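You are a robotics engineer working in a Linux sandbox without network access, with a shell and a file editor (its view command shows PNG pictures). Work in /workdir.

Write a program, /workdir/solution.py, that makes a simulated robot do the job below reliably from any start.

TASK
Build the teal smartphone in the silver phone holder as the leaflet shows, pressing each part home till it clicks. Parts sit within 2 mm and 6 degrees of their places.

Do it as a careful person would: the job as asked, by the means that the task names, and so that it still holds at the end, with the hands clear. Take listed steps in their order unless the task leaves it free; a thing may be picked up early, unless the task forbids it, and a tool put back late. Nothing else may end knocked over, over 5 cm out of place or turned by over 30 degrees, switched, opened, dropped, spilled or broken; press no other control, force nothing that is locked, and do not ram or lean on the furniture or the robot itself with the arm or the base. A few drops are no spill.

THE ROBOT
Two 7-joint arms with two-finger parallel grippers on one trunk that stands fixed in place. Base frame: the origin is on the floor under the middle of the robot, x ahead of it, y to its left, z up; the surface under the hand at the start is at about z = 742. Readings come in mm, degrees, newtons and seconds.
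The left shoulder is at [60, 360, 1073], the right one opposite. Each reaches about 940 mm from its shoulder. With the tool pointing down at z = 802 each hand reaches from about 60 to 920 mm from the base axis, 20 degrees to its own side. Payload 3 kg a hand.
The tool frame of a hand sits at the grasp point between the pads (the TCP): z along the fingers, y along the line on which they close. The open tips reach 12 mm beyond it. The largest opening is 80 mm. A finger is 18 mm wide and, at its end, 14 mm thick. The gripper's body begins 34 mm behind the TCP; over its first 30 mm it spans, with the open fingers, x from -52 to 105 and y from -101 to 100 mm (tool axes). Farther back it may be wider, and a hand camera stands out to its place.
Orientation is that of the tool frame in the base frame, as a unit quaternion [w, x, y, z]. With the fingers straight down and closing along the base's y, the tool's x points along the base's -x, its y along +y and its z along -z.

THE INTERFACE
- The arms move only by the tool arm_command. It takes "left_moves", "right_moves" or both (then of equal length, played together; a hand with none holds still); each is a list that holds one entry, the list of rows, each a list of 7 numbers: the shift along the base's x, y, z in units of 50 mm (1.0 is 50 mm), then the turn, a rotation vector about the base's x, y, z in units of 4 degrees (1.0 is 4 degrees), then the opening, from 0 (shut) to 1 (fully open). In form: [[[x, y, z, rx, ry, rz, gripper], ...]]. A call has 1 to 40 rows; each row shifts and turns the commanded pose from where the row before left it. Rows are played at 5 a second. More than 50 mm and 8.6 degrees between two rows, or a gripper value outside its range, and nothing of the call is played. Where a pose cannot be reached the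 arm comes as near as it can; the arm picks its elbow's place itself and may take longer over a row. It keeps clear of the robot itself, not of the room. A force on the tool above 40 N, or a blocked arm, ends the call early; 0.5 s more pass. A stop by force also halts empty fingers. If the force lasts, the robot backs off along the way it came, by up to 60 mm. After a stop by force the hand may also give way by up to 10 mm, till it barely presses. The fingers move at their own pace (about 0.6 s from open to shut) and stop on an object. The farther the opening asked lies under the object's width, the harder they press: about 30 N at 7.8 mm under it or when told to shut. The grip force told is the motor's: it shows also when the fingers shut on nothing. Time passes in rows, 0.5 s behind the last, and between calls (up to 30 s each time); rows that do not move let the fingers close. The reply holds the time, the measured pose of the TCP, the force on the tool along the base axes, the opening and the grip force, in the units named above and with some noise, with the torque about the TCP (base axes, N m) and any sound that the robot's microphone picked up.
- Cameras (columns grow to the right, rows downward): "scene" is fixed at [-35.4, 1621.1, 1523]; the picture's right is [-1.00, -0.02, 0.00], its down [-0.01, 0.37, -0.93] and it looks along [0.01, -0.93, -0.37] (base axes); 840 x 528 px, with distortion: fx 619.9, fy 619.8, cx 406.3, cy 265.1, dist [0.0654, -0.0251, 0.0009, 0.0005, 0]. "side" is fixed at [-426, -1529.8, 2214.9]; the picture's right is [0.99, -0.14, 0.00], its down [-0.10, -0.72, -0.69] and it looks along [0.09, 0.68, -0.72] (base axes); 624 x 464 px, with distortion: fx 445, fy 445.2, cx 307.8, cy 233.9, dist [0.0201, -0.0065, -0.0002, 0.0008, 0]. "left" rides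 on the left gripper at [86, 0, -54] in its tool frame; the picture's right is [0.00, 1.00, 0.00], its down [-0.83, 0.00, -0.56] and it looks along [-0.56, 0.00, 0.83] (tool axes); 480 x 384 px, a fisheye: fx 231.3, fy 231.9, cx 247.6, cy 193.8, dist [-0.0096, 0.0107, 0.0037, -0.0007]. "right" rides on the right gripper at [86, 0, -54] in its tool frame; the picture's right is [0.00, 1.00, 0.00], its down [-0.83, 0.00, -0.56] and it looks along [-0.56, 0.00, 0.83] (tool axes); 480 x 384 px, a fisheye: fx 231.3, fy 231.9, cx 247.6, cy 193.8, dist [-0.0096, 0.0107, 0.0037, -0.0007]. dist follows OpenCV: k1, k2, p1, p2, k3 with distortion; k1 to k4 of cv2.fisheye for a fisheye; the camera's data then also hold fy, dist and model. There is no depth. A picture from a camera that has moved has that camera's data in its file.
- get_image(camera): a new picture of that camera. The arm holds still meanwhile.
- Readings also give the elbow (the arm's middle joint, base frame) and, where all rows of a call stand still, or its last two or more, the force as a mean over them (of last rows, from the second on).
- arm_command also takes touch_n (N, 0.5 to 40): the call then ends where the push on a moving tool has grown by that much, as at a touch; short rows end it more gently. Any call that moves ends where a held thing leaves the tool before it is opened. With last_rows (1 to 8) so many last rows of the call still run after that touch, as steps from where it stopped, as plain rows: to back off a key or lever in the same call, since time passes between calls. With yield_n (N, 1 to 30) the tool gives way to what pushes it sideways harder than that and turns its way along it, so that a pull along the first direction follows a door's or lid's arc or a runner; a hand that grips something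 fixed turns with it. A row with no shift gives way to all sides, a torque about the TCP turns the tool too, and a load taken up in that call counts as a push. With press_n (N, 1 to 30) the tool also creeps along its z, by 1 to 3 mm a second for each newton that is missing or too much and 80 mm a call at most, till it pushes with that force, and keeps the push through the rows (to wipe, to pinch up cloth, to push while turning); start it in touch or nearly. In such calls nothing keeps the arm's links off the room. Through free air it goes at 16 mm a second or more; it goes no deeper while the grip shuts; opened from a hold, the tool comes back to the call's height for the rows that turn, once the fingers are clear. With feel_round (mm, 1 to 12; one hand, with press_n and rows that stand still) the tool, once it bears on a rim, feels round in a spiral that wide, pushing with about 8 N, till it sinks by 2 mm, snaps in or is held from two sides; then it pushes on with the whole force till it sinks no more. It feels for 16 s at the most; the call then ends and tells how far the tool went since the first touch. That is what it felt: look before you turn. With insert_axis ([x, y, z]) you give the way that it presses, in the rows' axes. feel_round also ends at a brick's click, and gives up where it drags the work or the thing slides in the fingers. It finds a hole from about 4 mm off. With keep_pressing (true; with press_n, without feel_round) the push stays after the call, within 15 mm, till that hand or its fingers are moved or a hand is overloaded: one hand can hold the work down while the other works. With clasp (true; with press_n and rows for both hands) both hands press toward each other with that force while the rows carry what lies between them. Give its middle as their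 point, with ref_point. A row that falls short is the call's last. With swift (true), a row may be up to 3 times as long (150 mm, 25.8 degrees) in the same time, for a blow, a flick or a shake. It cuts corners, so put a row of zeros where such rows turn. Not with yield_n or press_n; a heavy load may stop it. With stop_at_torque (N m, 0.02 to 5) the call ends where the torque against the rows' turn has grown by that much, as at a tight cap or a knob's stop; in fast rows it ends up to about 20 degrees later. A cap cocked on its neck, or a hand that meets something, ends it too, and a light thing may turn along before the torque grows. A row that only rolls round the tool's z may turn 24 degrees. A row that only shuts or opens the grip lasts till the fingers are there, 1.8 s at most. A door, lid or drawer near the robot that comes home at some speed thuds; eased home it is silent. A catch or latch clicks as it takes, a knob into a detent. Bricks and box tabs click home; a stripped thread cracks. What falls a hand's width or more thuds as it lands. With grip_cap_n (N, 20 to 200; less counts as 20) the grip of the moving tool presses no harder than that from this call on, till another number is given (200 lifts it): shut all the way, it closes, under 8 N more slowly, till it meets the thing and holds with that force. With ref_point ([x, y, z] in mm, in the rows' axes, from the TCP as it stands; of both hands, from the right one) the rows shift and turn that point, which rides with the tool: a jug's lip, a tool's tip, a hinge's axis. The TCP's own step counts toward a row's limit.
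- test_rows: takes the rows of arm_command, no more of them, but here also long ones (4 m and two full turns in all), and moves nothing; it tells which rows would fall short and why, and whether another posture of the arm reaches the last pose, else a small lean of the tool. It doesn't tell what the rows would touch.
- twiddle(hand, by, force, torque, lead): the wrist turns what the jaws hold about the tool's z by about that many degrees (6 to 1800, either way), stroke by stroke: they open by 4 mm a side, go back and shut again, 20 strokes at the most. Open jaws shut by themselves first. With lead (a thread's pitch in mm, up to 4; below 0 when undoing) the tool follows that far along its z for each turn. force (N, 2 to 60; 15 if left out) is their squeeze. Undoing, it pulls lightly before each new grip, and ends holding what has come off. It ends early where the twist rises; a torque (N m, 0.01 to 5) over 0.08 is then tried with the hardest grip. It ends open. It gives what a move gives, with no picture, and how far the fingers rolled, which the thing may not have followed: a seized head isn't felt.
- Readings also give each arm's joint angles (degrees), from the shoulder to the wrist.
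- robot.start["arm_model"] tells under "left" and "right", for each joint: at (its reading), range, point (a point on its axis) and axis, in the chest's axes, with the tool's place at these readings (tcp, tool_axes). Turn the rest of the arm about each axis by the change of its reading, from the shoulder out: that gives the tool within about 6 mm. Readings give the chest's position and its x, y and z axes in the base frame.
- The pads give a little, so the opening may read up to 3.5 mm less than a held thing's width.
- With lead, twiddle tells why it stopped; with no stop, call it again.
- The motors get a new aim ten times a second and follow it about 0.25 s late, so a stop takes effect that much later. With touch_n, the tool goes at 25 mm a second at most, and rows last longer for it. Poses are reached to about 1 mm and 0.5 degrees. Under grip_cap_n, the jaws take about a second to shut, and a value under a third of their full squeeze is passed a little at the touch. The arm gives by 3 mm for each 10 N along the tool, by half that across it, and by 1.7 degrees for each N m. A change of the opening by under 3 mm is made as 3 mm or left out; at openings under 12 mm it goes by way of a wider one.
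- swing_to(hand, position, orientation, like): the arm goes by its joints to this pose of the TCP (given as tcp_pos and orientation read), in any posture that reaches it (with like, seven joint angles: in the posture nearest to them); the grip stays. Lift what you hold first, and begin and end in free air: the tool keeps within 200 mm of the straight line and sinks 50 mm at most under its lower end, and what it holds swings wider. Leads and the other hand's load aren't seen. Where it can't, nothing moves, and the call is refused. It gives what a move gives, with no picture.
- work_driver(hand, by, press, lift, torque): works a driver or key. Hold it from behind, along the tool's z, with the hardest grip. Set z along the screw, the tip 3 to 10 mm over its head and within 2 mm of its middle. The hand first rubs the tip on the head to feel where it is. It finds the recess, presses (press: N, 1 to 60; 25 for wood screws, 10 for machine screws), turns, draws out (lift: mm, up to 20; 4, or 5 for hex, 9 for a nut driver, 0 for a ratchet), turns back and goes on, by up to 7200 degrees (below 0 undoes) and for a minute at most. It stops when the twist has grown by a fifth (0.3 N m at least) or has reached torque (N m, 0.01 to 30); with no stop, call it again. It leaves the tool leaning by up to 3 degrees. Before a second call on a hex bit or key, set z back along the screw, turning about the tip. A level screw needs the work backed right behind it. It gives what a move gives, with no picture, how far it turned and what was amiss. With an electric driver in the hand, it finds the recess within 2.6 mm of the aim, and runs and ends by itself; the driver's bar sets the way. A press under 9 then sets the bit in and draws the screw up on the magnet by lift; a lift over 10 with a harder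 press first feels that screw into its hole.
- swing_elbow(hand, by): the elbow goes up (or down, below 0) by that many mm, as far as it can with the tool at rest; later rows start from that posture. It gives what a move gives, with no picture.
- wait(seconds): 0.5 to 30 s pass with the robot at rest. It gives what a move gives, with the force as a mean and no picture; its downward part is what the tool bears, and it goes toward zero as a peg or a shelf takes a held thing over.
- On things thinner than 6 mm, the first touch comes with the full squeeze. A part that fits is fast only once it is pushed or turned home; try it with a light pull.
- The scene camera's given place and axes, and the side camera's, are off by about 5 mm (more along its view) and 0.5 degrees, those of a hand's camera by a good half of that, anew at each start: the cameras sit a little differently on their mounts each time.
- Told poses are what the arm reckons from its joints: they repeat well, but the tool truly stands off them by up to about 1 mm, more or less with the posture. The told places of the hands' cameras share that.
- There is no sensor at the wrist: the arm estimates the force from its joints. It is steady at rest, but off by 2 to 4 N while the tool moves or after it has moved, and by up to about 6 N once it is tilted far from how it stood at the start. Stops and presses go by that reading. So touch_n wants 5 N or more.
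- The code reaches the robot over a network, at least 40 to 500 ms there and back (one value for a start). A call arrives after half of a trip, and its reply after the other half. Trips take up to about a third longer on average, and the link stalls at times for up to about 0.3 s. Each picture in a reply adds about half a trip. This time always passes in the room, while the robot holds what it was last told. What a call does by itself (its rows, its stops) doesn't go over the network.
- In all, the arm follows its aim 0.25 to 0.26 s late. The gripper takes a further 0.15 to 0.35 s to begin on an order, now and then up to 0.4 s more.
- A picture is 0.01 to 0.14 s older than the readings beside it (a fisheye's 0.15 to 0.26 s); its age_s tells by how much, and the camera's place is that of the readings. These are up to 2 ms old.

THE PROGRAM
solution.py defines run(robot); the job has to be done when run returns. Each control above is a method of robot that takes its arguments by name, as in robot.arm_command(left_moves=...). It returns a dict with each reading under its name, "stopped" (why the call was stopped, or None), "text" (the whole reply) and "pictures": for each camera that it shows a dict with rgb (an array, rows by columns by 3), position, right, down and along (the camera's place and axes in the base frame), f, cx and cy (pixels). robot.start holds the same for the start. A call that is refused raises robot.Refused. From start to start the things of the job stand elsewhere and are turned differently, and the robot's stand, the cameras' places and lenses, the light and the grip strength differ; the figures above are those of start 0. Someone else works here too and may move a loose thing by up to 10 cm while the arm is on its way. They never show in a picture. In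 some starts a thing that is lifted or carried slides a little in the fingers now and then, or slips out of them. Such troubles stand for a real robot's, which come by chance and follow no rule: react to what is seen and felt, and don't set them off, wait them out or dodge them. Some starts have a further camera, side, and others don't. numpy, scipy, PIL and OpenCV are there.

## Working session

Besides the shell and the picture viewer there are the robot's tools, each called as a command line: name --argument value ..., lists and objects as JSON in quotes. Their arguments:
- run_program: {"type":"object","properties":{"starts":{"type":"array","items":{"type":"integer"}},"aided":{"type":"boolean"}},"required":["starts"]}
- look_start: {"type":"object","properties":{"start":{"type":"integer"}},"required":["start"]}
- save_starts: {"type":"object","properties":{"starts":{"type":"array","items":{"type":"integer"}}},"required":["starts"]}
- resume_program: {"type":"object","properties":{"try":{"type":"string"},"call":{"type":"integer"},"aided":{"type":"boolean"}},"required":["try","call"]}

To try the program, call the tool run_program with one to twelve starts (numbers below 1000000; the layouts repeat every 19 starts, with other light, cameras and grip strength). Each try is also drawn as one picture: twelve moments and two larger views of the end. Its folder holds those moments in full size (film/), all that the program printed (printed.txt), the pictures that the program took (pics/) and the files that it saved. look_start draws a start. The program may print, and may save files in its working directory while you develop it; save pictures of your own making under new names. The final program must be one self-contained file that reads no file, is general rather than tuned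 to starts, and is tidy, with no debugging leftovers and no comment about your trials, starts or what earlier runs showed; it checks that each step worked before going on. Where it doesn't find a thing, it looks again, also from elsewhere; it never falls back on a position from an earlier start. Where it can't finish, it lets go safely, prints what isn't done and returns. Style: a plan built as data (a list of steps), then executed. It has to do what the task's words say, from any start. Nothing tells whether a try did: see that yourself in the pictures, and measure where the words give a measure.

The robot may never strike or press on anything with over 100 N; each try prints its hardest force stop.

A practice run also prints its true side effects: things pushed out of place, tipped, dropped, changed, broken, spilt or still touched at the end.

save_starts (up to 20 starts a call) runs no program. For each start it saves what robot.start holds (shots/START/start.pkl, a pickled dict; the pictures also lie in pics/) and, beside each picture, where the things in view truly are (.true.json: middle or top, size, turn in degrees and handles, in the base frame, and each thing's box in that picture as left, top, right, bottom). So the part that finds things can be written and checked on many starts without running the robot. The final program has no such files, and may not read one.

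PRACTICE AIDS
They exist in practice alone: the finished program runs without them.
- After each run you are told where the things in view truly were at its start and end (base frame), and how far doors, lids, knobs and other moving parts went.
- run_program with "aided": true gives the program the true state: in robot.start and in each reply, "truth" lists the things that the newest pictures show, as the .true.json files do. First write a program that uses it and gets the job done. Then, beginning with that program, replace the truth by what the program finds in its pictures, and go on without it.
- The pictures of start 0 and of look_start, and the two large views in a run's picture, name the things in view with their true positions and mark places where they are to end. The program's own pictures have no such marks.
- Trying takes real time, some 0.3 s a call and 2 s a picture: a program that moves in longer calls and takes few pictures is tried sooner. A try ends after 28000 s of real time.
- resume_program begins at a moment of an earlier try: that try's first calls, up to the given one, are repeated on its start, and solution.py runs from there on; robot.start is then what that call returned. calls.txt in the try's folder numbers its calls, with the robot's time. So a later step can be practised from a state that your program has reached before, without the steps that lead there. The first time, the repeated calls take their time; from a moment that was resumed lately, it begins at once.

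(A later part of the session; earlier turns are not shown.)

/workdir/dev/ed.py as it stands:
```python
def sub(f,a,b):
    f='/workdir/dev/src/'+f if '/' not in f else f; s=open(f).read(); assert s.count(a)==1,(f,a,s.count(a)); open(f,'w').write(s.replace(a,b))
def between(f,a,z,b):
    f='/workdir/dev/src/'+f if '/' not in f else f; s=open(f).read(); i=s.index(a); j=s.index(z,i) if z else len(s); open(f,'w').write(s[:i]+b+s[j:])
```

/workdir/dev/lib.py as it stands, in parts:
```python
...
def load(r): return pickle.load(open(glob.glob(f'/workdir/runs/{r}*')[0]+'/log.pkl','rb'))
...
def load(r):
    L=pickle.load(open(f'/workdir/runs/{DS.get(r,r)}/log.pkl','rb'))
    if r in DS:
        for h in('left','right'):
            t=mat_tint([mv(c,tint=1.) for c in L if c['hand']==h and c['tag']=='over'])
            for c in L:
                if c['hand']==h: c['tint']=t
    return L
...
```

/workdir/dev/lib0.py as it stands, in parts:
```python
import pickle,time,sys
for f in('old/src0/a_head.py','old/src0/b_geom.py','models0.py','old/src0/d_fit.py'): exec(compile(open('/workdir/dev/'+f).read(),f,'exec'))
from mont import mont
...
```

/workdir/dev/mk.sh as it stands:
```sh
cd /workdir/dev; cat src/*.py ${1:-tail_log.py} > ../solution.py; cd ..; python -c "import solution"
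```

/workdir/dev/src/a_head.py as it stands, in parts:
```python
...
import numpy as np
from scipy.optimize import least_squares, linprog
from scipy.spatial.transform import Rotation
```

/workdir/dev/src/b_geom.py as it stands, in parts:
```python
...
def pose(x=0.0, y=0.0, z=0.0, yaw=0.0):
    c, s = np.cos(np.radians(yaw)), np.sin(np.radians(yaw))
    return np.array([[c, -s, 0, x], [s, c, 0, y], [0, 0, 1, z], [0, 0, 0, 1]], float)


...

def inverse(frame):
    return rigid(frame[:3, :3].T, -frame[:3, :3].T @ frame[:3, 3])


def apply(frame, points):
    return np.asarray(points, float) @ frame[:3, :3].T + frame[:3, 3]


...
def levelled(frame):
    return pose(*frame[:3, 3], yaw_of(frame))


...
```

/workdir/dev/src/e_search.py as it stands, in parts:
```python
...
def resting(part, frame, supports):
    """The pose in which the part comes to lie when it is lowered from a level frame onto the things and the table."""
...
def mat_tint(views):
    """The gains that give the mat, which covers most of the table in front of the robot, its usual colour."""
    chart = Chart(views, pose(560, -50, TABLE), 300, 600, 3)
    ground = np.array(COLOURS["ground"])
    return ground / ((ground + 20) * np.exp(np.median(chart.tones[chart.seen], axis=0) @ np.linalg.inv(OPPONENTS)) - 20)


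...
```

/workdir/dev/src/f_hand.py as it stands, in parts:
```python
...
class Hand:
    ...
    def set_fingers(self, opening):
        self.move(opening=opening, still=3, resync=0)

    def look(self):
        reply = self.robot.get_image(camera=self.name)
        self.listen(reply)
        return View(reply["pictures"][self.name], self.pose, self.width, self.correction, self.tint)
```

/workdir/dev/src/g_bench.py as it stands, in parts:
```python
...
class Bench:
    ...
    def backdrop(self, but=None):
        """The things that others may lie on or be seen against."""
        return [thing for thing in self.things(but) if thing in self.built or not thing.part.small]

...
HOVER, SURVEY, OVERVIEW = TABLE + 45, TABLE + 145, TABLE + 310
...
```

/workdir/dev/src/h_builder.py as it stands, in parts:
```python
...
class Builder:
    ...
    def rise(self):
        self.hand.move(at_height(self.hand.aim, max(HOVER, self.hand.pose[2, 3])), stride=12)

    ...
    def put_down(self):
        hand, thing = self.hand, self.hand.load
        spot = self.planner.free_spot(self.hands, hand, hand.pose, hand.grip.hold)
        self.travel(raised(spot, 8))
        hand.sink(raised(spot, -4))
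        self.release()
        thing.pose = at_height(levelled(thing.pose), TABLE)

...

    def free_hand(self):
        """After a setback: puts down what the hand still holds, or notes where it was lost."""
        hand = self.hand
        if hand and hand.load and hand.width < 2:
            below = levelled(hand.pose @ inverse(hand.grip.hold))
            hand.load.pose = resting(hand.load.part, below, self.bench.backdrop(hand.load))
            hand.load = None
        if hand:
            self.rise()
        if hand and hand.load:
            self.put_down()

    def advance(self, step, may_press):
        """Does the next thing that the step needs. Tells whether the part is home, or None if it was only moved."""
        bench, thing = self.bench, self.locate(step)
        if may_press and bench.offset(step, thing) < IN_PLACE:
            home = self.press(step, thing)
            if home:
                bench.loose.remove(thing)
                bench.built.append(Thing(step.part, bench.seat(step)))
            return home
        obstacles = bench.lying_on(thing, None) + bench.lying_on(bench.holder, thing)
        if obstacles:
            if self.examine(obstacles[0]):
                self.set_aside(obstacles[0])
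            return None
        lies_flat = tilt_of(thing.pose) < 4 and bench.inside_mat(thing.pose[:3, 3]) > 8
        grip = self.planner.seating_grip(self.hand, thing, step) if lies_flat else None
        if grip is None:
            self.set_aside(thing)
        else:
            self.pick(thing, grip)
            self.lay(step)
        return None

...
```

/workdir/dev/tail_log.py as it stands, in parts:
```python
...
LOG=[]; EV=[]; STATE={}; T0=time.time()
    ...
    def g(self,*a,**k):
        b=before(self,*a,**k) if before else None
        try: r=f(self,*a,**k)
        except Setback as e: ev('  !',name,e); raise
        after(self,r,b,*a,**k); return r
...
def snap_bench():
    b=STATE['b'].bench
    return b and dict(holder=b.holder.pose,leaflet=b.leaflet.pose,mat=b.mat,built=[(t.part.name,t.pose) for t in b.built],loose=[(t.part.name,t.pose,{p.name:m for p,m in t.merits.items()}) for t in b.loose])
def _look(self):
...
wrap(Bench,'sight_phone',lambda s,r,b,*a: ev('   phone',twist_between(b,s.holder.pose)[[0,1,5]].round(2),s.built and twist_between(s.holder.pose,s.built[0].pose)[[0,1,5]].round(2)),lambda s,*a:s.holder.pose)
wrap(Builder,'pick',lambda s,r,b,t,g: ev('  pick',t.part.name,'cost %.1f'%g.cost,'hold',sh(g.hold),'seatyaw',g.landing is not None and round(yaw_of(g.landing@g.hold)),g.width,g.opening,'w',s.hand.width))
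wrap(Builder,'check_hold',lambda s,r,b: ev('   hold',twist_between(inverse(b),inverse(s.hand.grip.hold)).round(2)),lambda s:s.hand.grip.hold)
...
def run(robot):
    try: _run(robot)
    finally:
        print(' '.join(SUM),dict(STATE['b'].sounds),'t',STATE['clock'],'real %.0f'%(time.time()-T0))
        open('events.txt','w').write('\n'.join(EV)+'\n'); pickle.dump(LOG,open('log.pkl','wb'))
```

run_program --starts '[0,3]' --aided true

```text
start 0: the program crashed; ended at 1622 s after 1074 calls; force stops 0; side effects: none; picture: runs/017_start0/film.png
truly, at the start (base frame, mm): phone frame middle [537.0, 46.0, 745.0], turned -97.0 degrees; main board middle [718.0, 179.0, 756.0], turned -106.0 degrees; charging board middle [566.0, 235.0, 745.0], turned 33.0 degrees; processor shield middle [515.0, -375.0, 744.0], turned -106.0 degrees; radio shield middle [669.0, -393.0, 744.0], turned -179.0 degrees; earpiece middle [647.0, -242.0, 745.0], turned 136.0 degrees; main camera middle [757.0, -155.0, 745.0], turned 26.0 degrees; wide camera middle [555.0, -247.0, 745.0], turned -16.0 degrees; zoom camera middle [609.0, -263.0, 745.0], turned -68.0 degrees; loudspeaker middle [467.0, -417.0, 745.0], turned -18.0 degrees; vibration unit middle [531.0, -307.0, 744.0], turned -51.0 degrees; headphone port middle [477.0, -24.0, 745.0], turned 63.0 degrees; slim battery middle [743.0, 265.0, 756.0], turned -106.0 degrees; back cover middle [508.0, 150.0, 748.0], turned -100.0 degrees; lens cap middle [511.0, -189.0, 744.0], turned -142.0 degrees; lens cap middle [556.0, -383.0, 744.0], turned 98.0 degrees
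truly, at the end (base frame, mm): phone frame middle [630.0, -80.0, 759.0], turned -90.0 degrees; main board middle [666.0, -80.0, 762.0], turned -90.0 degrees; charging board middle [575.0, -80.0, 762.0], turned -90.0 degrees; main camera middle [676.0, -64.0, 764.0], turned 90.0 degrees; wide camera middle [676.0, -80.0, 764.0], turned -91.0 degrees; zoom camera middle [677.0, -96.0, 764.0], turned -90.0 degrees; slim battery middle [616.0, -80.0, 762.0], turned -89.0 degrees; back cover middle [629.0, -80.0, 766.0], turned -90.0 degrees; lens cap middle [511.0, -189.0, 744.0], turned -142.0 degrees; lens cap middle [688.0, -3.0, 744.0], turned 85.0 degrees; fingerprint reader middle [652.0, -357.0, 744.0], turned -26.0 degrees; cleaning caddy middle [485.0, 565.0, 757.0], turned -90.0 degrees; leaflet middle [897.0, -112.0, 875.0], turned -90.0 degrees; board rest middle [718.0, 179.0, 747.0], turned -106.0 degrees; dust brush middle [665.0, 475.0, 793.0], turned -90.0 degrees; swab tube middle [667.0, 535.0, 784.0], turned -90.0 degrees
  File "solution.py", line 1440, in do
    home = self.advance(step, may_press=home is None)
  File "solution.py", line 1414, in advance
    bench, thing = self.bench, self.locate(step)
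                               ~~~~~~~~~~~^^^^^^
  File "solution.py", line 1311, in locate
    elif not self.examine(thing, step if thing.part is step.part else None):
             ~~~~~~~~~~~~^^^^^^^^^^^^^^^^^^^^^^^^^^^^^^^^^^^^^^^^^^^^^^^^^^
  File "solution.py", line 1292, in examine
    return self.bench.measure([self.look_from(station) for station in self.planner.close_stations(self.hand, thing)], thing)
           ~~~~~~~~~~~~~~~~~~^^^^^^^^^^^^^^^^^^^^^^^^^^^^^^^^^^^^^^^^^^^^^^^^^^^^^^^^^^^^^^^^^^^^^^^^^^^^^^^^^^^^^^^^^^^^^^^
  File "solution.py", line 1475, in g
    after(self,r,b,*a,**k); return r
    ~~~~~^^^^^^^^^^^^^^^^^
  File "solution.py", line 1504, in _ma
    ev('  measure',STATE['b'].hand.name,b,'>',thing.part.name,r,STATE.get('jm'),sh(thing.pose) if apart(rel,np.eye(4))>8 else ('SEAT',sh(rel),'off %.2f'%self.offset(st,thing)),tr and (tr['centre'][:2],tr['foot_top_z'][0],tr['yaw'],tr['tilt']) or '')
                                                                                                                                                         ~~~~~~~~~~~^^^^^^^^^^
  File "solution.py", line 939, in offset
    misses = [twist_between(seat, thing.pose) for seat in thing.part.likes(self.seat(step))]
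              ~~~~~~~~~~~~~^^^^^^^^^^^^^^^^^^
  File "solution.py", line 44, in twist_between
    rotation = Rotation.from_matrix(end[:3, :3] @ start[:3, :3].T)
  File "scipy/spatial/transform/_rotation.pyx", line 1143, in scipy.spatial.transform._rotation.Rotation.from_matrix
ValueError: Non-positive determinant (left-handed or null coordinate frame) in rotation matrix 0: [[-0.  0.  0.]
 [-0.  0.  0.]
 [ 0. -0. -0.]].

During handling of the above exception, another exception occurred:

Traceback (most recent call last):
  File "solution.py", line 1527, in run
    open('events.txt','w').write('\n'.join(EV)+'\n'); pickle.dump(LOG,open('log.pkl','wb'))
                                                      ~~~~~~~~~~~^^^^^^^^^^^^^^^^^^^^^^^^^^
_pickle.PicklingError: Can't pickle <class '<run_path>.Sighting'>: import of module '<run_path>' failed

start 3: the program crashed; ended at 1530 s after 1173 calls; force stops 0; side effects: none; picture: runs/017_start3/film.png
truly, at the start (base frame, mm): phone frame middle [403.0, 4.0, 745.0], turned -2.0 degrees; main board middle [593.0, 174.0, 756.0], turned -90.0 degrees; charging board middle [436.0, -254.0, 745.0], turned -91.0 degrees; processor shield middle [614.0, -15.0, 744.0], turned -99.0 degrees; radio shield middle [535.0, -344.0, 744.0], turned -131.0 degrees; earpiece middle [400.0, -118.0, 745.0], turned -2.0 degrees; main camera middle [599.0, -425.0, 745.0], turned 94.0 degrees; wide camera middle [416.0, -355.0, 745.0], turned -4.0 degrees; zoom camera middle [520.0, -174.0, 745.0], turned -158.0 degrees; loudspeaker middle [684.0, -199.0, 745.0], turned 179.0 degrees; vibration unit middle [452.0, -394.0, 744.0], turned 149.0 degrees; headphone port middle [397.0, -183.0, 745.0], turned 138.0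 degrees; slim battery middle [594.0, 264.0, 756.0], turned -90.0 degrees; back cover middle [455.0, 206.0, 748.0], turned -15.0 degrees; lens cap middle [428.0, -171.0, 744.0], turned 71.0 degrees; lens cap middle [394.0, -423.0, 744.0], turned 142.0 degrees
truly, at the end (base frame, mm): phone frame middle [530.0, -79.0, 759.0], turned -90.0 degrees; main board middle [566.0, -79.0, 762.0], turned -91.0 degrees; charging board middle [475.0, -80.0, 762.0], turned -90.0 degrees; radio shield middle [556.0, -95.0, 763.0], turned -90.0 degrees; main camera middle [577.0, -64.0, 764.0], turned -179.0 degrees; wide camera middle [577.0, -80.0, 764.0], turned -89.0 degrees; zoom camera middle [577.0, -96.0, 764.0], turned -89.0 degrees; slim battery middle [516.0, -79.0, 762.0], turned -90.0 degrees; back cover middle [524.0, -74.0, 770.0], turned -89.0 degrees; lens cap middle [428.0, -171.0, 744.0], turned 71.0 degrees; lens cap middle [543.0, -221.0, 744.0], turned 97.0 degrees; fingerprint reader middle [640.0, -338.0, 744.0], turned -131.0 degrees; cleaning caddy middle [385.0, 565.0, 757.0], turned -90.0 degrees; dust brush middle [565.0, 475.0, 793.0], turned -90.0 degrees; swab tube middle [567.0, 535.0, 784.0], turned -90.0 degrees; leaflet middle [758.0, 49.0, 875.0], turned -86.0 degrees
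one)
  File "solution.py", line 1414, in advance
    bench, thing = self.bench, self.locate(step)
                               ~~~~~~~~~~~^^^^^^
  File "solution.py", line 1311, in locate
    elif not self.examine(thing, step if thing.part is step.part else None):
             ~~~~~~~~~~~~^^^^^^^^^^^^^^^^^^^^^^^^^^^^^^^^^^^^^^^^^^^^^^^^^^
  File "solution.py", line 1292, in examine
    return self.bench.measure([self.look_from(station) for station in self.planner.close_stations(self.hand, thing)], thing)
           ~~~~~~~~~~~~~~~~~~^^^^^^^^^^^^^^^^^^^^^^^^^^^^^^^^^^^^^^^^^^^^^^^^^^^^^^^^^^^^^^^^^^^^^^^^^^^^^^^^^^^^^^^^^^^^^^^
  File "solution.py", line 1473, in g
    try: r=f(self,*a,**k)
           ~^^^^^^^^^^^^^
  File "solution.py", line 997, in measure
    self.sight_phone(views, thing)
    ~~~~~~~~~~~~~~~~^^^^^^^^^^^^^^
  File "solution.py", line 1475, in g
    after(self,r,b,*a,**k); return r
    ~~~~~^^^^^^^^^^^^^^^^^
  File "solution.py", line 1509, in <lambda>
    wrap(Bench,'sight_phone',lambda s,r,b,*a: ev('   phone',twist_between(b,s.holder.pose)[[0,1,5]].round(2),s.built and twist_between(s.holder.pose,s.built[0].pose)[[0,1,5]].round(2)),lambda s,*a:s.holder.pose)
                                                                                                                         ~~~~~~~~~~~~~^^^^^^^^^^^^^^^^^^^^^^^^^^^^^^^
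  File "solution.py", line 44, in twist_between
    rotation = Rotation.from_matrix(end[:3, :3] @ start[:3, :3].T)
  File "scipy/spatial/transform/_rotation.pyx", line 1143, in scipy.spatial.transform._rotation.Rotation.from_matrix
ValueError: Non-positive determinant (left-handed or null coordinate frame) in rotation matrix 0: [[ 5.96710112e+32  5.13705280e+32 -4.93637728e+35]
 [ 5.04367855e+32  6.36194863e+32 -6.07052464e+35]
 [-4.86345856e+35 -6.09099111e+35  5.81261145e+38]].

During handling of the above exception, another exception occurred:

Traceback (most recent call last):
  File "solution.py", line 1527, in run
    open('events.txt','w').write('\n'.join(EV)+'\n'); pickle.dump(LOG,open('log.pkl','wb'))
                                                      ~~~~~~~~~~~^^^^^^^^^^^^^^^^^^^^^^^^^^
_pickle.PicklingError: Can't pickle <class '<run_path>.Sighting'>: import of module '<run_path>' failed
```

```bash
cd /workdir; cat runs/017_start0/events.txt | cut -c1-230
```

```text
10 cal left [-0.77 -2.75 -3.7   0.27 -0.32  0.04] [630.7, -78.9, 742.0, -90.4, 0.0] [806.2, -113.3, 742.0, 0.3, 58.0]
16 cal right [ 0.06 -0.37  5.15 -0.21  0.03  0.08] [630.7, -79.2, 742.0, -89.8, 0.0] [806.2, -113.3, 742.0, 0.3, 58.0]
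31   seek back cover [508.7, 151.5, 742.0, -100.5, 0.0]
31   seek phone frame [537.6, 47.1, 742.0, -96.8, 0.0]
31   seek board rest [719.3, 180.2, 742.0, 73.6, 0.0]
31   seek main board [718.9, 180.2, 753.0, -106.3, 0.0]
31   seek battery [743.7, 266.9, 753.0, -106.3, 0.0]
31   seek charging board [566.8, 237.3, 742.0, 32.6, 0.0]
31   gather [('lens c', 556.0, -383.0, 0.94), ('lens c', 512.0, -188.0, 1.41), ('radio ', 669.0, -393.0, 1.33), ('lens c', 688.0, -2.0, 1.22), ('wide c', 556.0, -247.0, 1.48), ('headph', 478.0, -24.0, 1.47), ('finger', 653.0, -357
31    sink 11.4/-0 10.5/-0 9.4/0 7.9/-0 6.8/0 6.0/-0 5.8/2 5.8/5 5.8/9 xy [ 0.3 -0.3] F [-3.  3.]
31 datum left -0.2
31    sink 11.6/-0 10.4/-0 9.4/-1 8.2/-1 7.0/-1 6.3/-0 6.2/3 6.2/7 xy [ 0.2 -0.3] F [-2. -3.]
31 datum right 0.2
31 == phone frame t 249.1 real 164 n 98
33   measure right phone  > phone frame True [-0.46, 1.27, 0.0] [537.7, 46.5, 742.1, -96.6, 0.0] ([537.0, 46.0], 742.0, -97.0, 0)
33    sink 3.2/-0 2.3/0 1.1/-1 -0.3/-1 xy [-0.1 -0.6] F [0. 2.]
33   pick phone frame cost 0.4 hold [0.0, 0.0, 1.3, 90.0, 0.0] seatyaw 90 60.00000000000001 68.0 w 59.0
34    phone [-0.67 -0.36  0.18] []
34    hold [-0.22  0.29  0.08  0.    0.01  0.1 ]
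34   ! move the right hand was stopped: stopped in row 1 (right hand): the held thing left the tool; the commanded pose is now the measured one
34    sink 10.2/0 8.8/0 7.6/0 6.4/0 5.2/0 4.0/0 3.1/1 3.0/3 3.0/7 xy [0.1 0.3] F [2. 2.]
34   put down [569.5, 39.6, 788.6, -6.8, 0.4]
36   measure right phone  > phone frame False [1.27, 0.0, -4.55] [569.6, 41.6, 741.4, -95.4, 0.0] ([630.0, -80.0], 756.0, -90.0, 0)
39   seek phone frame [629.9, -78.3, 756.6, -90.5, 0.3]
41    phone [ 0.57  0.73 -0.75] []
41   measure left phone  > phone frame True [0.17, 1.46, 0.25] ('SEAT', [0.1, -0.2, 0.4, -0.2, 0.3], 'off 0.28') ([630.0, -80.0], 756.0, -90.0, 0)
41   press [0.0, 0.0, 3.3, 90.0, 0.0] 0
41    sink 5.4/1 4.0/0 3.2/0 3.1/2 3.0/5 2.9/9 xy [ 0.3 -0.1] F [-2.  2.]
41 == charging board t 370.2 real 231 n 159
43   measure left chargi > charging board True [0.25, 1.55, 0.0] [566.6, 236.5, 742.2, 32.3, 0.0] ([566.0, 235.0], 742.0, 33.0, 0)
43    sink 3.7/1 2.7/1 1.5/1 -0.2/-0 xy [ 0.1 -0.6] F [ 1. -0.]
43   pick charging board cost 0.3 hold [0.0, -4.4, 3.1, 0.0, 0.0] seatyaw 0 12.4 20.4 w 11.9
44    phone [-0.3  -0.75 -0.07] [ 0.35 -0.66 -0.11]
44    hold [-1.34  0.86  0.    0.   -0.   -0.22]
44    sink 3.9/-0 2.6/-1 1.7/-1 0.5/-1 -0.4/0 xy [-0.1 -0.1] F [ 0. -0.]
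46    phone [-0.08  0.61  0.12] [ 0.29 -0.54 -0.05]
46   measure left chargi > charging board True [0.0, 1.31, 0.42] ('SEAT', [-0.4, -0.1, 1.3, 0.3, 0.1], 'off 0.44') ([575.0, -80.0], 760.0, -90.0, 0)
46   press [0.0, -4.4, 5.4, 0.0, 0.0] 0
46    sink 5.2/0 4.7/1 4.5/3 4.4/5 4.2/9 4.1/13 3.8/16 2.7/17snap xy [ 0.3 -0.3] F [-2.  3.]
46 == main board t 449.3 real 272 n 209
48   measure left main b > main board True [0.42, 1.23, -0.06] [718.4, 179.7, 753.5, -106.6, 0.0] ([718.0, 179.0], 753.0, -106.0, 0)
48    sink 4.2/1 3.1/2 1.9/2 0.9/2 -0.2/3 xy [ 0.1 -0.2] F [ 0. -0.]
48   pick main board cost 0.8 hold [0.5, -10.0, 3.2, 0.0, 0.0] seatyaw 0 14.0 22.0 w 13.0
49    phone [ 0.07 -0.16 -0.11] [ 0.2  -0.38 -0.09]
49    hold [ 0.8   0.11 -0.    0.    0.01 -0.71]
49    sink 3.4/-0 2.5/-0 1.3/0 0.5/1 0.5/2 0.5/2 0.4/4 0.4/4 0.5/6 xy [ 0.5 -0.3] F [-2.  2.]
51    phone [0.26 0.62 0.01] [ 0.32 -0.36 -0.03]
51   measure left main b > main board True [-5.82, 1.21, 0.23] ('SEAT', [0.1, -0.1, 1.8, 0.6, 0.2], 'off 0.22') ([667.0, -80.0], 760.0, -90.0, 0)
51   press [0.5, -10.0, 6.0, 0.0, 0.0] 0
51    sink 5.4/-0 4.4/0 4.0/2 3.9/4 3.9/6 3.7/10 3.5/13 3.0/16 2.6/18snap xy [-0.2  0.1] F [-3.  3.]
51 == earpiece t 537.2 real 323 n 266
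53   measure right earpie > earpiece True [1.66, -0.3, 0.0] [647.4, -241.7, 742.0, 135.6, 0.0] ([647.0, -242.0], 742.0, 136.0, 0)
53    sink 9.7/-0 9.0/-1 7.9/-1 6.5/-1 5.2/-1 4.3/-0 4.1/2 4.1/4 4.1/9 xy [-0.4  0.3] F [-2. -1.]
53   pick earpiece cost 1.0 hold [0.0, 0.0, 2.1, -90.0, 0.0] seatyaw 90 15.0 23.0 w 14.0
54    phone [-0.28 -0.65  0.62] [ 0.34 -0.32  0.  ]
54    hold [-1.53  0.08 -0.   -0.    0.    0.  ]
54    sink 3.5/-0 2.5/-0 1.5/0 0.6/2 0.5/3 0.4/4 0.2/7 xy [ 0.7 -0. ] F [-1. -0.]
56    phone [ 0.55 -0.04  0.06] [ 0.32 -0.22  0.11]
56   measure right earpie > earpiece True [1.65, -0.14, 0.21] ('SEAT', [-0.0, 0.7, 1.0, 179.0, 0.2], 'off 0.73') ([693.0, -79.0], 760.0, 90.0, 0)
56   press [0.0, -19.2, 6.0, 180.0, 0.0] 24.5
56    sink 4.1/4 3.7/8 3.6/12 3.5/16 3.2/20 3.1/22 3.0/25 3.0/28 2.7/31snap xy [0.3 0.1] F [-2. -1.]
56 == radio shield t 642.3 real 385 n 336
58   measure right radio  > radio shield True [1.63, 1.08, 0.0] [669.1, -392.9, 742.0, 1.4, 0.0] ([669.0, -393.0], 742.0, -179.0, 0)
58    sink 8.7/-0 7.7/0 6.7/0 5.4/0 4.4/1 4.2/3 4.1/6 xy [-0.   0.2] F [-4.  1.]
58   pick radio shield cost 0.3 hold [-1.0, 0.0, 1.3, 0.0, 0.0] seatyaw 180 14.0 22.0 w 13.0
59    phone [-0.47 -0.24 -0.3 ] [ 0.22 -0.12 -0.01]
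59    hold [ 2.06 -0.43  0.   -0.   -0.    0.  ]
59    sink 3.9/1 3.0/0 1.5/-0 0.6/-0 -0.1/1 xy [ 0.2 -0.1] F [0. 3.]
61    phone [-0.11 -0.45  0.34] [ 0.1  -0.18 -0.  ]
61   measure right radio  > radio shield True [1.41, 1.01, 0.27] ('SEAT', [-0.3, -0.0, 1.5, 179.7, 0.2], 'off 0.30') ([655.0, -96.0], 762.0, -90.0, 0)
61   press [1.5, -0.0, 4.1, 180.0, 0.0] 0
61    sink 5.6/0 4.4/1 3.9/3 3.8/6 3.7/9 3.6/13 3.5/15 2.5/17snap xy [0.8 0.1] F [-2. -1.]
61 == processor shield t 727.6 real 430 n 393
63   measure right proces > processor shield True [1.56, 0.84, 0.0] [515.4, -375.0, 742.0, 74.6, 0.0] ([515.0, -375.0], 742.0, -106.0, 0)
63    sink 9.6/1 8.2/0 7.6/1 6.6/1 5.2/1 4.1/2 3.8/4 3.8/8 xy [ 0.2 -0.2] F [1. 0.]
63   pick processor shield cost 0.2 hold [0.0, 0.0, 1.3, 0.0, 0.0] seatyaw 180 14.0 22.0 w 13.0
64    phone [ 0.59  0.33 -0.11] [ 0.07 -0.15  0.03]
64    hold [ 0.83 -0.56  0.   -0.   -0.    0.  ]
64    sink 4.0/0 3.1/0 2.0/1 0.9/1 -0.1/1 xy [ 0.3 -0.2] F [1. 0.]
66    phone [-0.04  0.07  0.1 ] [ 0.11 -0.14  0.09]
66   measure right proces > processor shield True [1.43, 0.8, 0.48] ('SEAT', [-0.0, 0.4, 1.0, 179.6, 0.5], 'off 0.39') ([656.0, -64.0], 762.0, -90.0, 0)
66   press [0.0, 0.0, 4.1, 180.0, 0.0] 0
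66    sink 5.5/-1 4.5/-0 4.2/1 4.0/4 3.9/5 3.7/8 3.5/13 2.5/15snap xy [0.4 0.2] F [-3. -3.]
66 == wide camera t 817.1 real 478 n 453
68   measure right wide c > wide camera True [0.17, 1.44, 0.0] [555.3, -247.0, 742.0, 73.5, 0.0] ([555.0, -247.0], 742.0, -16.0, 0)
68    sink 11.5/0 10.4/-0 9.4/0 8.1/1 7.3/1 5.9/1 4.6/1 3.8/2 3.8/5 xy [-0.4 -0. ] F [-2. -1.]
68   pick wide camera cost 0.3 hold [0.0, 0.0, 1.3, 0.0, 0.0] seatyaw 90 11.0 19.0 w 10.1
69    phone [-0.5   0.18 -0.12] [ 0.1  -0.1   0.08]
69    hold [-0.26  0.21  0.   -0.   -0.    0.  ]
69    sink 4.0/0 2.7/-0 1.5/-1 -0.1/0 xy [ 0.2 -0.4] F [0. 0.]
71    phone [ 0.1  -0.23 -0.06] [ 0.06 -0.08  0.05]
71   measure right wide c > wide camera True [0.0, 1.61, 0.11] ('SEAT', [0.1, 0.0, 1.2, 88.9, 0.3], 'off 0.11') ([676.0, -80.0], 762.0, -90.0, 0)
71   press [0.0, -0.0, 6.1, 180.0, 0.0] 0
71    sink 5.3/-0 4.2/1 4.0/3 3.9/5 3.7/9 3.6/12 2.5/15snap xy [0.6 0.2] F [-2.  0.]
71 == main camera t 904.7 real 530 n 511
73   measure right main c > main camera True [0.18, 1.57, 0.0] [758.0, -154.3, 742.0, 25.4, 0.0] ([757.0, -155.0], 742.0, 26.0, 0)
73    sink 11.0/1 9.9/0 8.7/-0 6.8/-0 6.0/-0 5.0/0 4.0/0 4.0/4 4.2/7 xy [ 0.6 -0.4] F [-2. -2.]
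73   pick main camera cost 2.3 hold [3.2, 0.0, 3.7, 0.0, 0.0] seatyaw 180 13.0 21.0 w 11.9
74    phone [ 0.48 -0.19 -0.02] [ 0.02 -0.01 -0.14]
74    hold [-0.31 -0.74 -0.    0.    0.   -0.  ]
74    sink 4.0/-0 3.2/0 2.2/-0 0.9/0 -0.2/1 xy [-0.  -0.2] F [1. 0.]
76    phone [-0.19 -0.07  0.12] [-0.15 -0.06 -0.19]
76   measure right main c > main camera True [0.0, 1.44, 0.16] ('SEAT', [-0.2, -0.1, 1.1, 175.9, 0.0], 'off 0.35') ([676.0, -64.0], 762.0, 90.0, 0)
76   press [0.0, -0.0, 6.8, 180.0, 0.0] 0
76    sink 5.2/0 4.3/0 4.1/2 4.0/5 3.8/8 3.5/12 3.5/13 2.6/16snap xy [0.9 0.4] F [-3. -2.]
76 == zoom camera t 1000.9 real 587 n 577
78   measure right zoom c > zoom camera True [1.36, 0.49, 0.0] [610.1, -263.3, 742.0, 111.5, 0.0] ([609.0, -263.0], 742.0, -68.0, 0)
78    sink 10.9/-0 9.5/-0 8.5/0 7.1/0 6.1/0 5.0/-0 4.2/0 4.1/5 4.1/8 xy [0.2 0.2] F [-2. -1.]
78   pick zoom camera cost 1.8 hold [-3.2, 0.0, 3.7, 0.0, 0.0] seatyaw 180 14.0 22.0 w 13.0
79    phone [ 0.25  0.5  -0.05] [-0.24  0.1  -0.12]
79    hold [ 1.84 -0.77  0.   -0.   -0.    0.  ]
79    sink 4.0/0 2.5/1 1.4/1 0.4/1 0.0/1 xy [-0.1  0.5] F [3. 4.]
81    phone [-0.31 -0.87  0.36] [-0.32 -0.03 -0.14]
81   measure right zoom c > zoom camera True [1.31, 0.9, 0.28] ('SEAT', [-0.5, 0.3, 1.4, 179.0, 0.2], 'off 0.53') ([677.0, -96.0], 762.0, -90.0, 0)
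81   press [0.0, 0.0, 6.7, 180.0, 0.1] 0
81    sink 5.0/-0 3.9/-0 3.8/2 3.7/4 3.6/6 3.4/10 3.3/13 2.5/16snap xy [0.3 0.3] F [-2. -2.]
81 == loudspeaker t 1091.7 real 644 n 638
83   measure right loudsp > loudspeaker True [1.51, 0.36, 0.0] [467.7, -417.1, 742.0, 161.7, 0.0] ([467.0, -417.0], 742.0, -18.0, 0)
83    sink 11.2/0 10.2/0 9.1/0 8.1/0 6.5/1 5.7/1 4.5/1 3.9/3 3.9/6 xy [-0.3  0.6] F [-4.  2.]
83   pick loudspeaker cost 0.1 hold [0.0, 0.0, 1.3, 180.0, 0.0] seatyaw 180 15.0 23.0 w 14.0
84    phone [ 0.37  0.67 -0.27] [-0.27 -0.12 -0.02]
84    hold [ 0.67 -0.76 -0.    0.    0.   -0.  ]
84    sink 3.8/1 2.4/0 1.1/-0 0.2/-1 xy [0.3 0.1] F [-1.  1.]
86    phone [0.01 0.07 0.09] [-0.13 -0.15  0.08]
86   measure right loudsp > loudspeaker True [1.66, 0.47, 0.35] ('SEAT', [0.1, -0.1, 1.1, 0.5, 0.4], 'off 0.20') ([575.0, -66.0], 762.0, 91.0, 0)
86   press [0.0, 0.0, 6.0, 180.0, 0.5] 0
86    sink 4.9/0 4.1/1 4.0/2 3.9/5 3.7/9 3.5/13 2.5/15snap xy [0.6 0.5] F [-2.  1.]
86 == vibration unit t 1183.5 real 694 n 701
88   measure right vibrat > vibration unit True [1.6, -0.26, 0.0] [531.5, -306.4, 742.0, 129.5, 0.0] ([531.0, -307.0], 742.0, -51.0, 0)
88    sink 10.5/-0 8.3/0 7.3/0 6.6/-0 5.2/-0 4.3/-1 4.0/1 4.0/6 xy [ 0.  -0.3] F [-1. -2.]
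88   pick vibration unit cost 1.1 hold [-4.5, 0.0, 1.3, 0.0, 0.0] seatyaw 180 14.0 22.0 w 13.0
89    phone [-0.05 -0.3  -0.05] [-0.02 -0.11  0.08]
89    hold [-0.35 -0.26 -0.    0.    0.   -0.  ]
89    sink 4.1/-0 3.3/0 1.7/-0 0.5/-0 0.5/-0 0.3/2 0.3/2 0.2/4 0.1/6 xy [-0.1  0.1] F [-0. -0.]
91    phone [-0.02  0.61 -0.14] [ 0.1   0.02 -0.05]
91   measure right vibrat > vibration unit True [1.34, 0.38, 0.35] ('SEAT', [-0.2, -0.2, 0.9, 178.0, 1.1], 'off 0.35') ([575.0, -89.0], 762.0, -90.0, 0)
91   press [0.0, 0.0, 4.9, 180.0, 1.5] 0
91    sink 5.1/-1 4.1/-0 4.1/2 4.0/4 3.9/6 3.7/10 2.5/13snap xy [0.3 0.2] F [-4. -2.]
91 == headphone port t 1271.7 real 744 n 759
93   measure right headph > headphone port True [1.64, -0.14, 0.0] [477.8, -24.0, 742.0, 64.2, 0.0] ([477.0, -24.0], 742.0, 63.0, 0)
93    sink 10.9/-0 9.6/0 9.0/1 7.9/1 6.5/1 5.3/1 4.0/2 4.0/4 4.0/9 xy [0.5 0.3] F [-1. -2.]
93   pick headphone port cost 0.6 hold [-4.5, 0.0, 1.3, 0.0, 0.0] seatyaw 180 13.0 21.0 w 11.9
94    phone [-0.53 -0.43  0.15] [ 0.06  0.01 -0.02]
94    hold [-0.86 -0.21  0.   -0.   -0.   -0.  ]
94    sink 3.7/-0 2.5/-0 1.1/0 -0.1/1 xy [0.2 0.1] F [-0. -1.]
96    phone [ 0.21  0.37 -0.17] [ 0.11  0.06 -0.08]
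96   measure right headph > headphone port True [1.62, 0.43, 0.7] ('SEAT', [-0.4, 0.2, 1.2, 179.6, 3.3], 'off 0.45') ([575.0, -99.0], 762.0, 90.0, 0)
96   press [4.5, -0.0, 5.4, 180.0, 4.6] 0
96    sink 5.7/-0 4.3/-0 4.1/2 4.0/4 3.8/9 3.5/12 2.5/15snap xy [ 0.1 -0.1] F [-2. -2.]
96 == battery t 1354.6 real 790 n 815
98   measure left batter > battery True [0.7, 0.94, -0.05] [743.5, 266.4, 753.4, -106.5, 0.0] ([743.0, 265.0], 753.0, -106.0, 0)
98    sink 4.9/1 2.8/1 1.9/1 0.7/1 -0.1/1 xy [ 0.1 -1. ] F [-1.  1.]
98   pick battery cost 1.1 hold [0.0, 0.0, 2.6, 90.0, 0.0] seatyaw 90 52.0 60.0 w 51.1
99    phone [-0.81  0.51 -0.39] [-0.01  0.01 -0.15]
99    hold [ 0.31  1.04 -0.    0.    0.01 -0.86]
99    sink 4.2/0 2.7/0 1.9/-1 1.1/-1 0.2/1 0.2/0 0.2/1 0.1/3 xy [ 0.1 -0.2] F [2. 1.]
101    phone [ 0.23 -0.16 -0.14] [-0.19  0.11 -0.08]
101   measure left batter > battery True [-6.13, 1.18, 0.37] ('SEAT', [-0.3, -0.6, 1.6, 0.7, 10.1], 'off 0.67') ([615.0, -79.0], 760.0, -89.0, 0)
101   press [0.0, 0.0, 5.8, 0.0, 14.3] 0
101    sink 5.9/0 4.6/0 4.2/2 4.1/4 4.1/6 4.0/10 3.8/13 2.7/16snap xy [ 0.5 -0.5] F [-1.  3.]
101 == back cover t 1448.7 real 844 n 873
103   measure left back c > back cover True [0.37, 1.29, 0.0] [508.6, 151.3, 742.6, -100.5, 0.0] ([508.0, 150.0], 742.0, -100.0, 0)
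103    sink 8.5/0 7.7/1 6.0/1 4.8/1 3.5/1 2.4/1 1.5/1 -0.2/1 xy [ 0.3 -0. ] F [ 2. -1.]
103   pick back cover cost 0.5 hold [0.0, -4.0, 3.0, 90.0, 0.0] seatyaw 90 60.00000000000001 68.0 w 59.4
104    phone [-0.04 -0.04  0.03] [-0.47 -0.4  -0.01]
104    hold [ 0.77  1.28  0.02  0.    0.01 -0.08]
104    sink 3.6/1 3.0/1 1.3/1 0.9/1 0.8/2 0.7/4 0.6/8 xy [ 0.6 -0.1] F [ 1. -1.]
106    phone [0.33 0.12 0.04] [ 0. -0.  0.]
106   measure left back c > back cover True [-1.81, 1.13, -0.87] ('SEAT', [0.4, -0.3, 1.8, 0.0, 30.9], 'off 0.56') ([629.0, -80.0], 760.0, -90.0, 0)
106   ! press_pose there is no room to press it
108    phone [-0.35  0.13  0.05] [0. 0. 0.]
108   measure left back c > back cover True [-0.87, 1.07, -0.81] ('SEAT', [0.4, -0.1, 1.8, -0.1, 51.6], 'off 0.57') ([629.0, -80.0], 760.0, -90.0, 0)
108   ! press_pose there is no room to press it
110    phone [-0.52  0.38  0.51] [0. 0. 0.]
110   measure right back c > back cover True [-0.81, 0.76, -0.31] ('SEAT', [0.4, 0.3, 0.9, -0.1, 76.9], 'off 1.79') ([629.0, -80.0], 760.0, -90.0, 0)
112    phone [-2.5   0.8  -0.06] [0. 0. 0.]
112   measure right back c > back cover True [-0.31, 0.69, -0.21] ('SEAT', [0.0, 0.2, 0.1, 0.0, 89.4], 'off 3.87') ([629.0, -80.0], 760.0, -90.0, 0)
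114    phone [5.35 1.58 1.01] [0. 0. 0.]
114   measure right back c > back cover True [-0.21, 0.56, -0.39] ('SEAT', [0.0, -0.0, 0.0, -1.0, 90.0], 'off 4.61') ([629.0, -80.0], 760.0, -90.0, 0)
116    phone [ 1.83 -2.64 -1.47] [-0.  0.  0.]
116   measure right back c > back cover False [-0.07, -0.01, 0.52] ('SEAT', [0.0, -0.0, -0.0, 0.3, 90.0], 'off 4.33') ([629.0, -80.0], 760.0, -90.0, 0)
119   seek back cover [631.2, -80.9, 749.2, 89.1, 0.0]
121    phone [ 0. -0.  0.] [-0.  0.  0.]
```

```bash
cd /workdir; cat > dev/evs.sh <<'E'
# brief view of events: everything but routine lines
grep -vE '^[0-9]+ +(sink|phone|press|seek|datum)' $1/events.txt | grep -vE 'measure.*True \[[^]]*\] \[' | cut -c1-${2:-200}
E
sh dev/evs.sh runs/017_start3 | sed -n '1,200p' | grep -v '==' | cut -c1-190; cat runs/017_start3/printed.txt | head
```

```text
10 cal left [ 0.05 -2.73  1.14 -0.09  0.09  0.03] [531.3, -80.0, 742.0, -90.0, 0.0] [664.6, 37.7, 742.0, 4.0, 58.0]
16 cal right [ 3.41 -1.41  8.3  -0.12  0.65 -0.23] [530.6, -80.0, 742.0, -89.5, 0.0] [664.6, 37.7, 742.0, 4.0, 58.0]
31   gather [('lens c', 428.0, -173.0, 1.01), ('wide c', 418.0, -356.0, 1.03), ('headph', 398.0, -184.0, 1.27), ('lens c', 394.0, -424.0, 1.07), ('lens c', 543.0, -222.0, 1.14), ('radio ', 5
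33   pick phone frame cost 0.1 hold [0.0, 0.0, 1.3, 90.0, 0.0] seatyaw 90 60.00000000000001 68.0 w 58.9
34    hold [ 0.83 -0.38  0.05 -0.01  0.05  0.27]
36   measure right phone  > phone frame True [-2.48, 1.42, 0.35] ('SEAT', [-0.0, -0.1, 0.1, -0.2, 0.2], 'off 0.20') ([530.0, -80.0], 756.0, -90.0, 0)
38   pick charging board cost 0.0 hold [0.0, -4.4, 3.1, 180.0, 0.0] seatyaw 180 12.400000000000002 20.400000000000002 w 11.9
39    hold [ 1.15 -0.46  0.    0.   -0.01  0.3 ]
41   measure right chargi > charging board True [0.0, 1.32, 0.47] ('SEAT', [0.5, -0.4, 1.1, 0.0, 0.4], 'off 0.60') ([475.0, -81.0], 760.0, -90.0, 0)
43   pick main board cost 0.9 hold [0.5, -10.0, 3.2, 90.0, 0.0] seatyaw 90 10.0 18.0 w 9.0
44    hold [ 0.47 -0.28  0.   -0.    0.    0.81]
46   measure right main b > main board True [-1.47, 1.03, 0.27] ('SEAT', [-0.2, 0.2, 1.0, -0.4, 0.2], 'off 0.30') ([566.0, -80.0], 760.0, -90.0, 0)
48   pick earpiece cost 0.7 hold [0.0, 0.0, 2.1, 90.0, 0.0] seatyaw 90 15.0 23.0 w 13.9
49   ! check_hold it slid in the fingers
49   put down [510.0, 18.9, 786.0, 85.2, 0.1]
51   pick earpiece cost 0.7 hold [0.0, 0.0, 2.1, 90.0, 0.0] seatyaw 90 15.0 23.0 w 13.9
52    hold [ 1.85  0.02  0.    0.   -0.    0.  ]
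54   measure right earpie > earpiece True [1.75, -0.11, 0.2] ('SEAT', [0.2, 0.4, 1.5, 0.1, 0.3], 'off 0.42') ([593.0, -80.0], 760.0, -90.0, 0)
56   pick radio shield cost 0.1 hold [-1.0, 0.0, 1.3, 0.0, 0.0] seatyaw 180 14.0 22.0 w 12.9
57    hold [ 1.89 -0.63  0.    0.   -0.    0.  ]
59   measure right radio  > radio shield True [1.56, 1.11, 0.3] ('SEAT', [-0.5, -0.2, 1.6, 179.3, 0.4], 'off 0.50') ([555.0, -96.0], 762.0, -90.0, 0)
61   pick processor shield cost 3.9 hold [4.2, -4.2, 1.7, -45.0, 8.0] seatyaw False 21.213203435596423 29.213203435596423 w 18.8
61   put down [529.9, 39.0, 786.4, 40.5, 8.2]
63   pick processor shield cost 0.1 hold [0.0, 0.0, 1.3, 0.0, 0.0] seatyaw 180 14.0 22.0 w 12.9
64    hold [ 0.59 -0.61  0.   -0.   -0.    0.  ]
66   measure right proces > processor shield True [1.56, 0.91, 0.65] ('SEAT', [0.4, 0.3, 1.1, -179.6, 0.2], 'off 0.46') ([556.0, -65.0], 762.0, -90.0, 0)
68   pick wide camera cost 0.1 hold [0.0, 0.0, 1.3, 90.0, 0.0] seatyaw 90 11.0 19.0 w 9.9
69    hold [ 1.47 -0.24  0.   -0.   -0.    0.  ]
71   measure right wide c > wide camera True [-2.38, 1.7, 0.07] ('SEAT', [0.2, 0.1, 1.1, 1.0, 0.1], 'off 0.28') ([576.0, -80.0], 762.0, -89.0, 0)
73   pick main camera cost 1.6 hold [3.2, 0.0, 3.7, 0.0, 0.0] seatyaw 180 13.0 21.0 w 11.9
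74    hold [-0.16 -0.72 -0.   -0.    0.    0.  ]
76   measure right main c > main camera True [0.0, 1.64, 0.21] ('SEAT', [0.2, -0.0, 1.3, 180.0, 0.1], 'off 0.24') ([576.0, -65.0], 762.0, -179.0, 0)
78   pick zoom camera cost 1.6 hold [-3.2, 0.0, 3.7, 0.0, 0.0] seatyaw 180 14.0 22.0 w 12.9
79    hold [-0.44 -1.62 -0.   -0.    0.    0.  ]
81   measure right zoom c > zoom camera True [1.57, 0.94, 0.38] ('SEAT', [0.3, -0.2, 1.2, 179.8, 0.4], 'off 0.38') ([576.0, -96.0], 762.0, -89.0, 0)
83   pick loudspeaker cost 2.8 hold [-0.0, -3.0, 0.4, 90.0, 0.0] seatyaw False 17.0 25.0 w 16.0
83   put down [489.8, -200.4, 786.6, -25.1, 0.2]
85   pick loudspeaker cost 0.0 hold [0.0, 0.0, 1.3, 180.0, 0.0] seatyaw 180 15.0 23.0 w 13.9
86    hold [ 1.5  -0.58  0.   -0.   -0.    0.  ]
88   measure right loudsp > loudspeaker True [1.67, 0.51, 0.32] ('SEAT', [-0.1, 0.0, 1.2, -0.0, 0.2], 'off 0.06') ([476.0, -65.0], 762.0, 90.0, 0)
90   pick vibration unit cost 1.0 hold [4.5, -0.0, 1.3, 180.0, 0.0] seatyaw 180 14.0 22.0 w 12.9
91    hold [-0.14 -0.19 -0.    0.    0.   -0.  ]
93   measure right vibrat > vibration unit True [1.65, 0.14, 0.37] ('SEAT', [0.4, 0.2, 1.4, -0.6, 0.0], 'off 0.47') ([476.0, -90.0], 762.0, -90.0, 0)
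95   pick headphone port cost 0.9 hold [4.5, -0.0, 1.3, 180.0, 0.0] seatyaw 180 13.0 21.0 w 11.9
96    hold [-0.17 -0.29  0.   -0.   -0.    0.  ]
98   measure right headph > headphone port True [1.62, 0.53, 0.7] ('SEAT', [-0.3, 0.1, 1.4, -0.6, 0.0], 'off 0.33') ([476.0, -100.0], 762.0, -90.0, 0)
100   pick battery cost 0.6 hold [0.0, 0.0, 2.6, 90.0, 0.0] seatyaw 90 52.0 60.0 w 51.2
101    hold [ 0.97 -0.15  0.01  0.   -0.01 -0.63]
103   measure left batter > battery True [-2.88, 1.09, 0.18] ('SEAT', [0.0, -0.7, 1.1, -0.0, 0.0], 'off 0.69') ([516.0, -79.0], 760.0, -90.0, 0)
105   pick back cover cost 0.2 hold [0.0, -4.0, 3.0, -90.0, 0.0] seatyaw -90 60.00000000000002 68.00000000000003 w 59.2
106    hold [-0.52  0.31 -0.02  0.   -0.01 -0.26]
108   measure left back c > back cover True [-0.26, 0.61, -0.83] ('SEAT', [0.8, 1.7, 1.0, -0.5, 0.0], 'off 1.61') ([530.0, -80.0], 760.0, -90.0, 0)
108   pick back cover cost 1.4 hold [0.0, -4.0, 4.6, 90.0, 0.0] seatyaw 90 60.00000000000001 68.0 w 59.2
109    hold [ 0.02 -0.6  -0.01  0.   -0.01  0.72]
111   measure left back c > back cover False [0.61, -0.83, -0.29] [525.7, -73.6, 772.3, -89.8, 0.3] ([524.0, -74.0], 759.0, -89.0, 5)
116   measure right back c > back cover False [-0.18, -0.13, -0.27] [518.4, -70.7, 740.1, 103.8, 0.0] ([524.0, -74.0], 759.0, -89.0, 5)
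121   measure right back c > back cover False [-0.11, 0.11, -0.03] [523.8, -74.6, 764.9, -88.3, 2.9] ([524.0, -74.0], 759.0, -89.0, 5)
earpiece: it slid in the fingers; trying again
solution.py:165: RuntimeWarning: invalid value encountered in cast
  quads, lids = np.round(quads * 16).astype(np.int32), np.round(lids * 16).astype(np.int32)
phon:5 char:5 main:5 earp:8 radi:5 proc:7 wide:5 main:5 zoom:5 loud:7 vibr:5 head:5 batt:5 {'snap': 12} t 1530.0 real 974
Traceback (most recent call last):
  File "solution.py", line 1524, in run
    try: _run(robot)
         ~~~~^^^^^^^
  File "solution.py", line 1457, in run
    builder.do(steps[0])
```

```bash
cd /workdir/dev; python - <<'E'
from ed import *
between('b_geom.py','def inverse(','def apply(','')
sub('a_head.py','from scipy.optimize','from numpy.linalg import inv as inverse\nfrom scipy.optimize')
between('h_builder.py','    def free_hand(','    def advance(','''    def free_hand(self):
        """After a setback: puts down what the hand still holds, or notes where it was lost."""
        hand = self.hand
        if hand is None:
            return
        if hand.load:
            hand.set_fingers(0)
        if hand.load and hand.width < 2:
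            below = levelled(hand.pose @ inverse(hand.grip.hold))
            hand.load.pose = resting(hand.load.part, below, self.bench.backdrop(hand.load))
            hand.load = None
        if hand.pose[2, 3] < HOVER - 2:
            self.rise()
        if hand.load:
            self.put_down()

''')
sub('./tail_log.py','{p.name:m for p,m in t.merits.items()}','{p.name:tuple(m) for p,m in t.merits.items()}')
sub('./tail_log.py',"'real %.0f'%(time.time()-T0))\n        open","'real %.0f cpu %.0f'%(time.time()-T0,time.process_time()))\n        open")
sub('./tail_log.py',"g.width,g.opening,'w',s.hand.width))","round(g.width,1),round(g.opening,1),'w',s.hand.width) or (EXTRA and s.hand.look() and None))")
sub('./tail_log.py',"LOG=[];","EXTRA=True; LOG=[];")
E
grep -n "np.linalg.inv" src/*; sed -i 's/np.linalg.inv(/inverse(/' src/d_fit.py src/e_search.py; sh mk.sh
```

```text
src/d_fit.py:166:        gram = np.linalg.inv(weighted.T @ pattern + ridge)
src/e_search.py:156:    return ground / ((ground + 20) * np.exp(np.median(chart.tones[chart.seen], axis=0) @ np.linalg.inv(OPPONENTS)) - 20)
```

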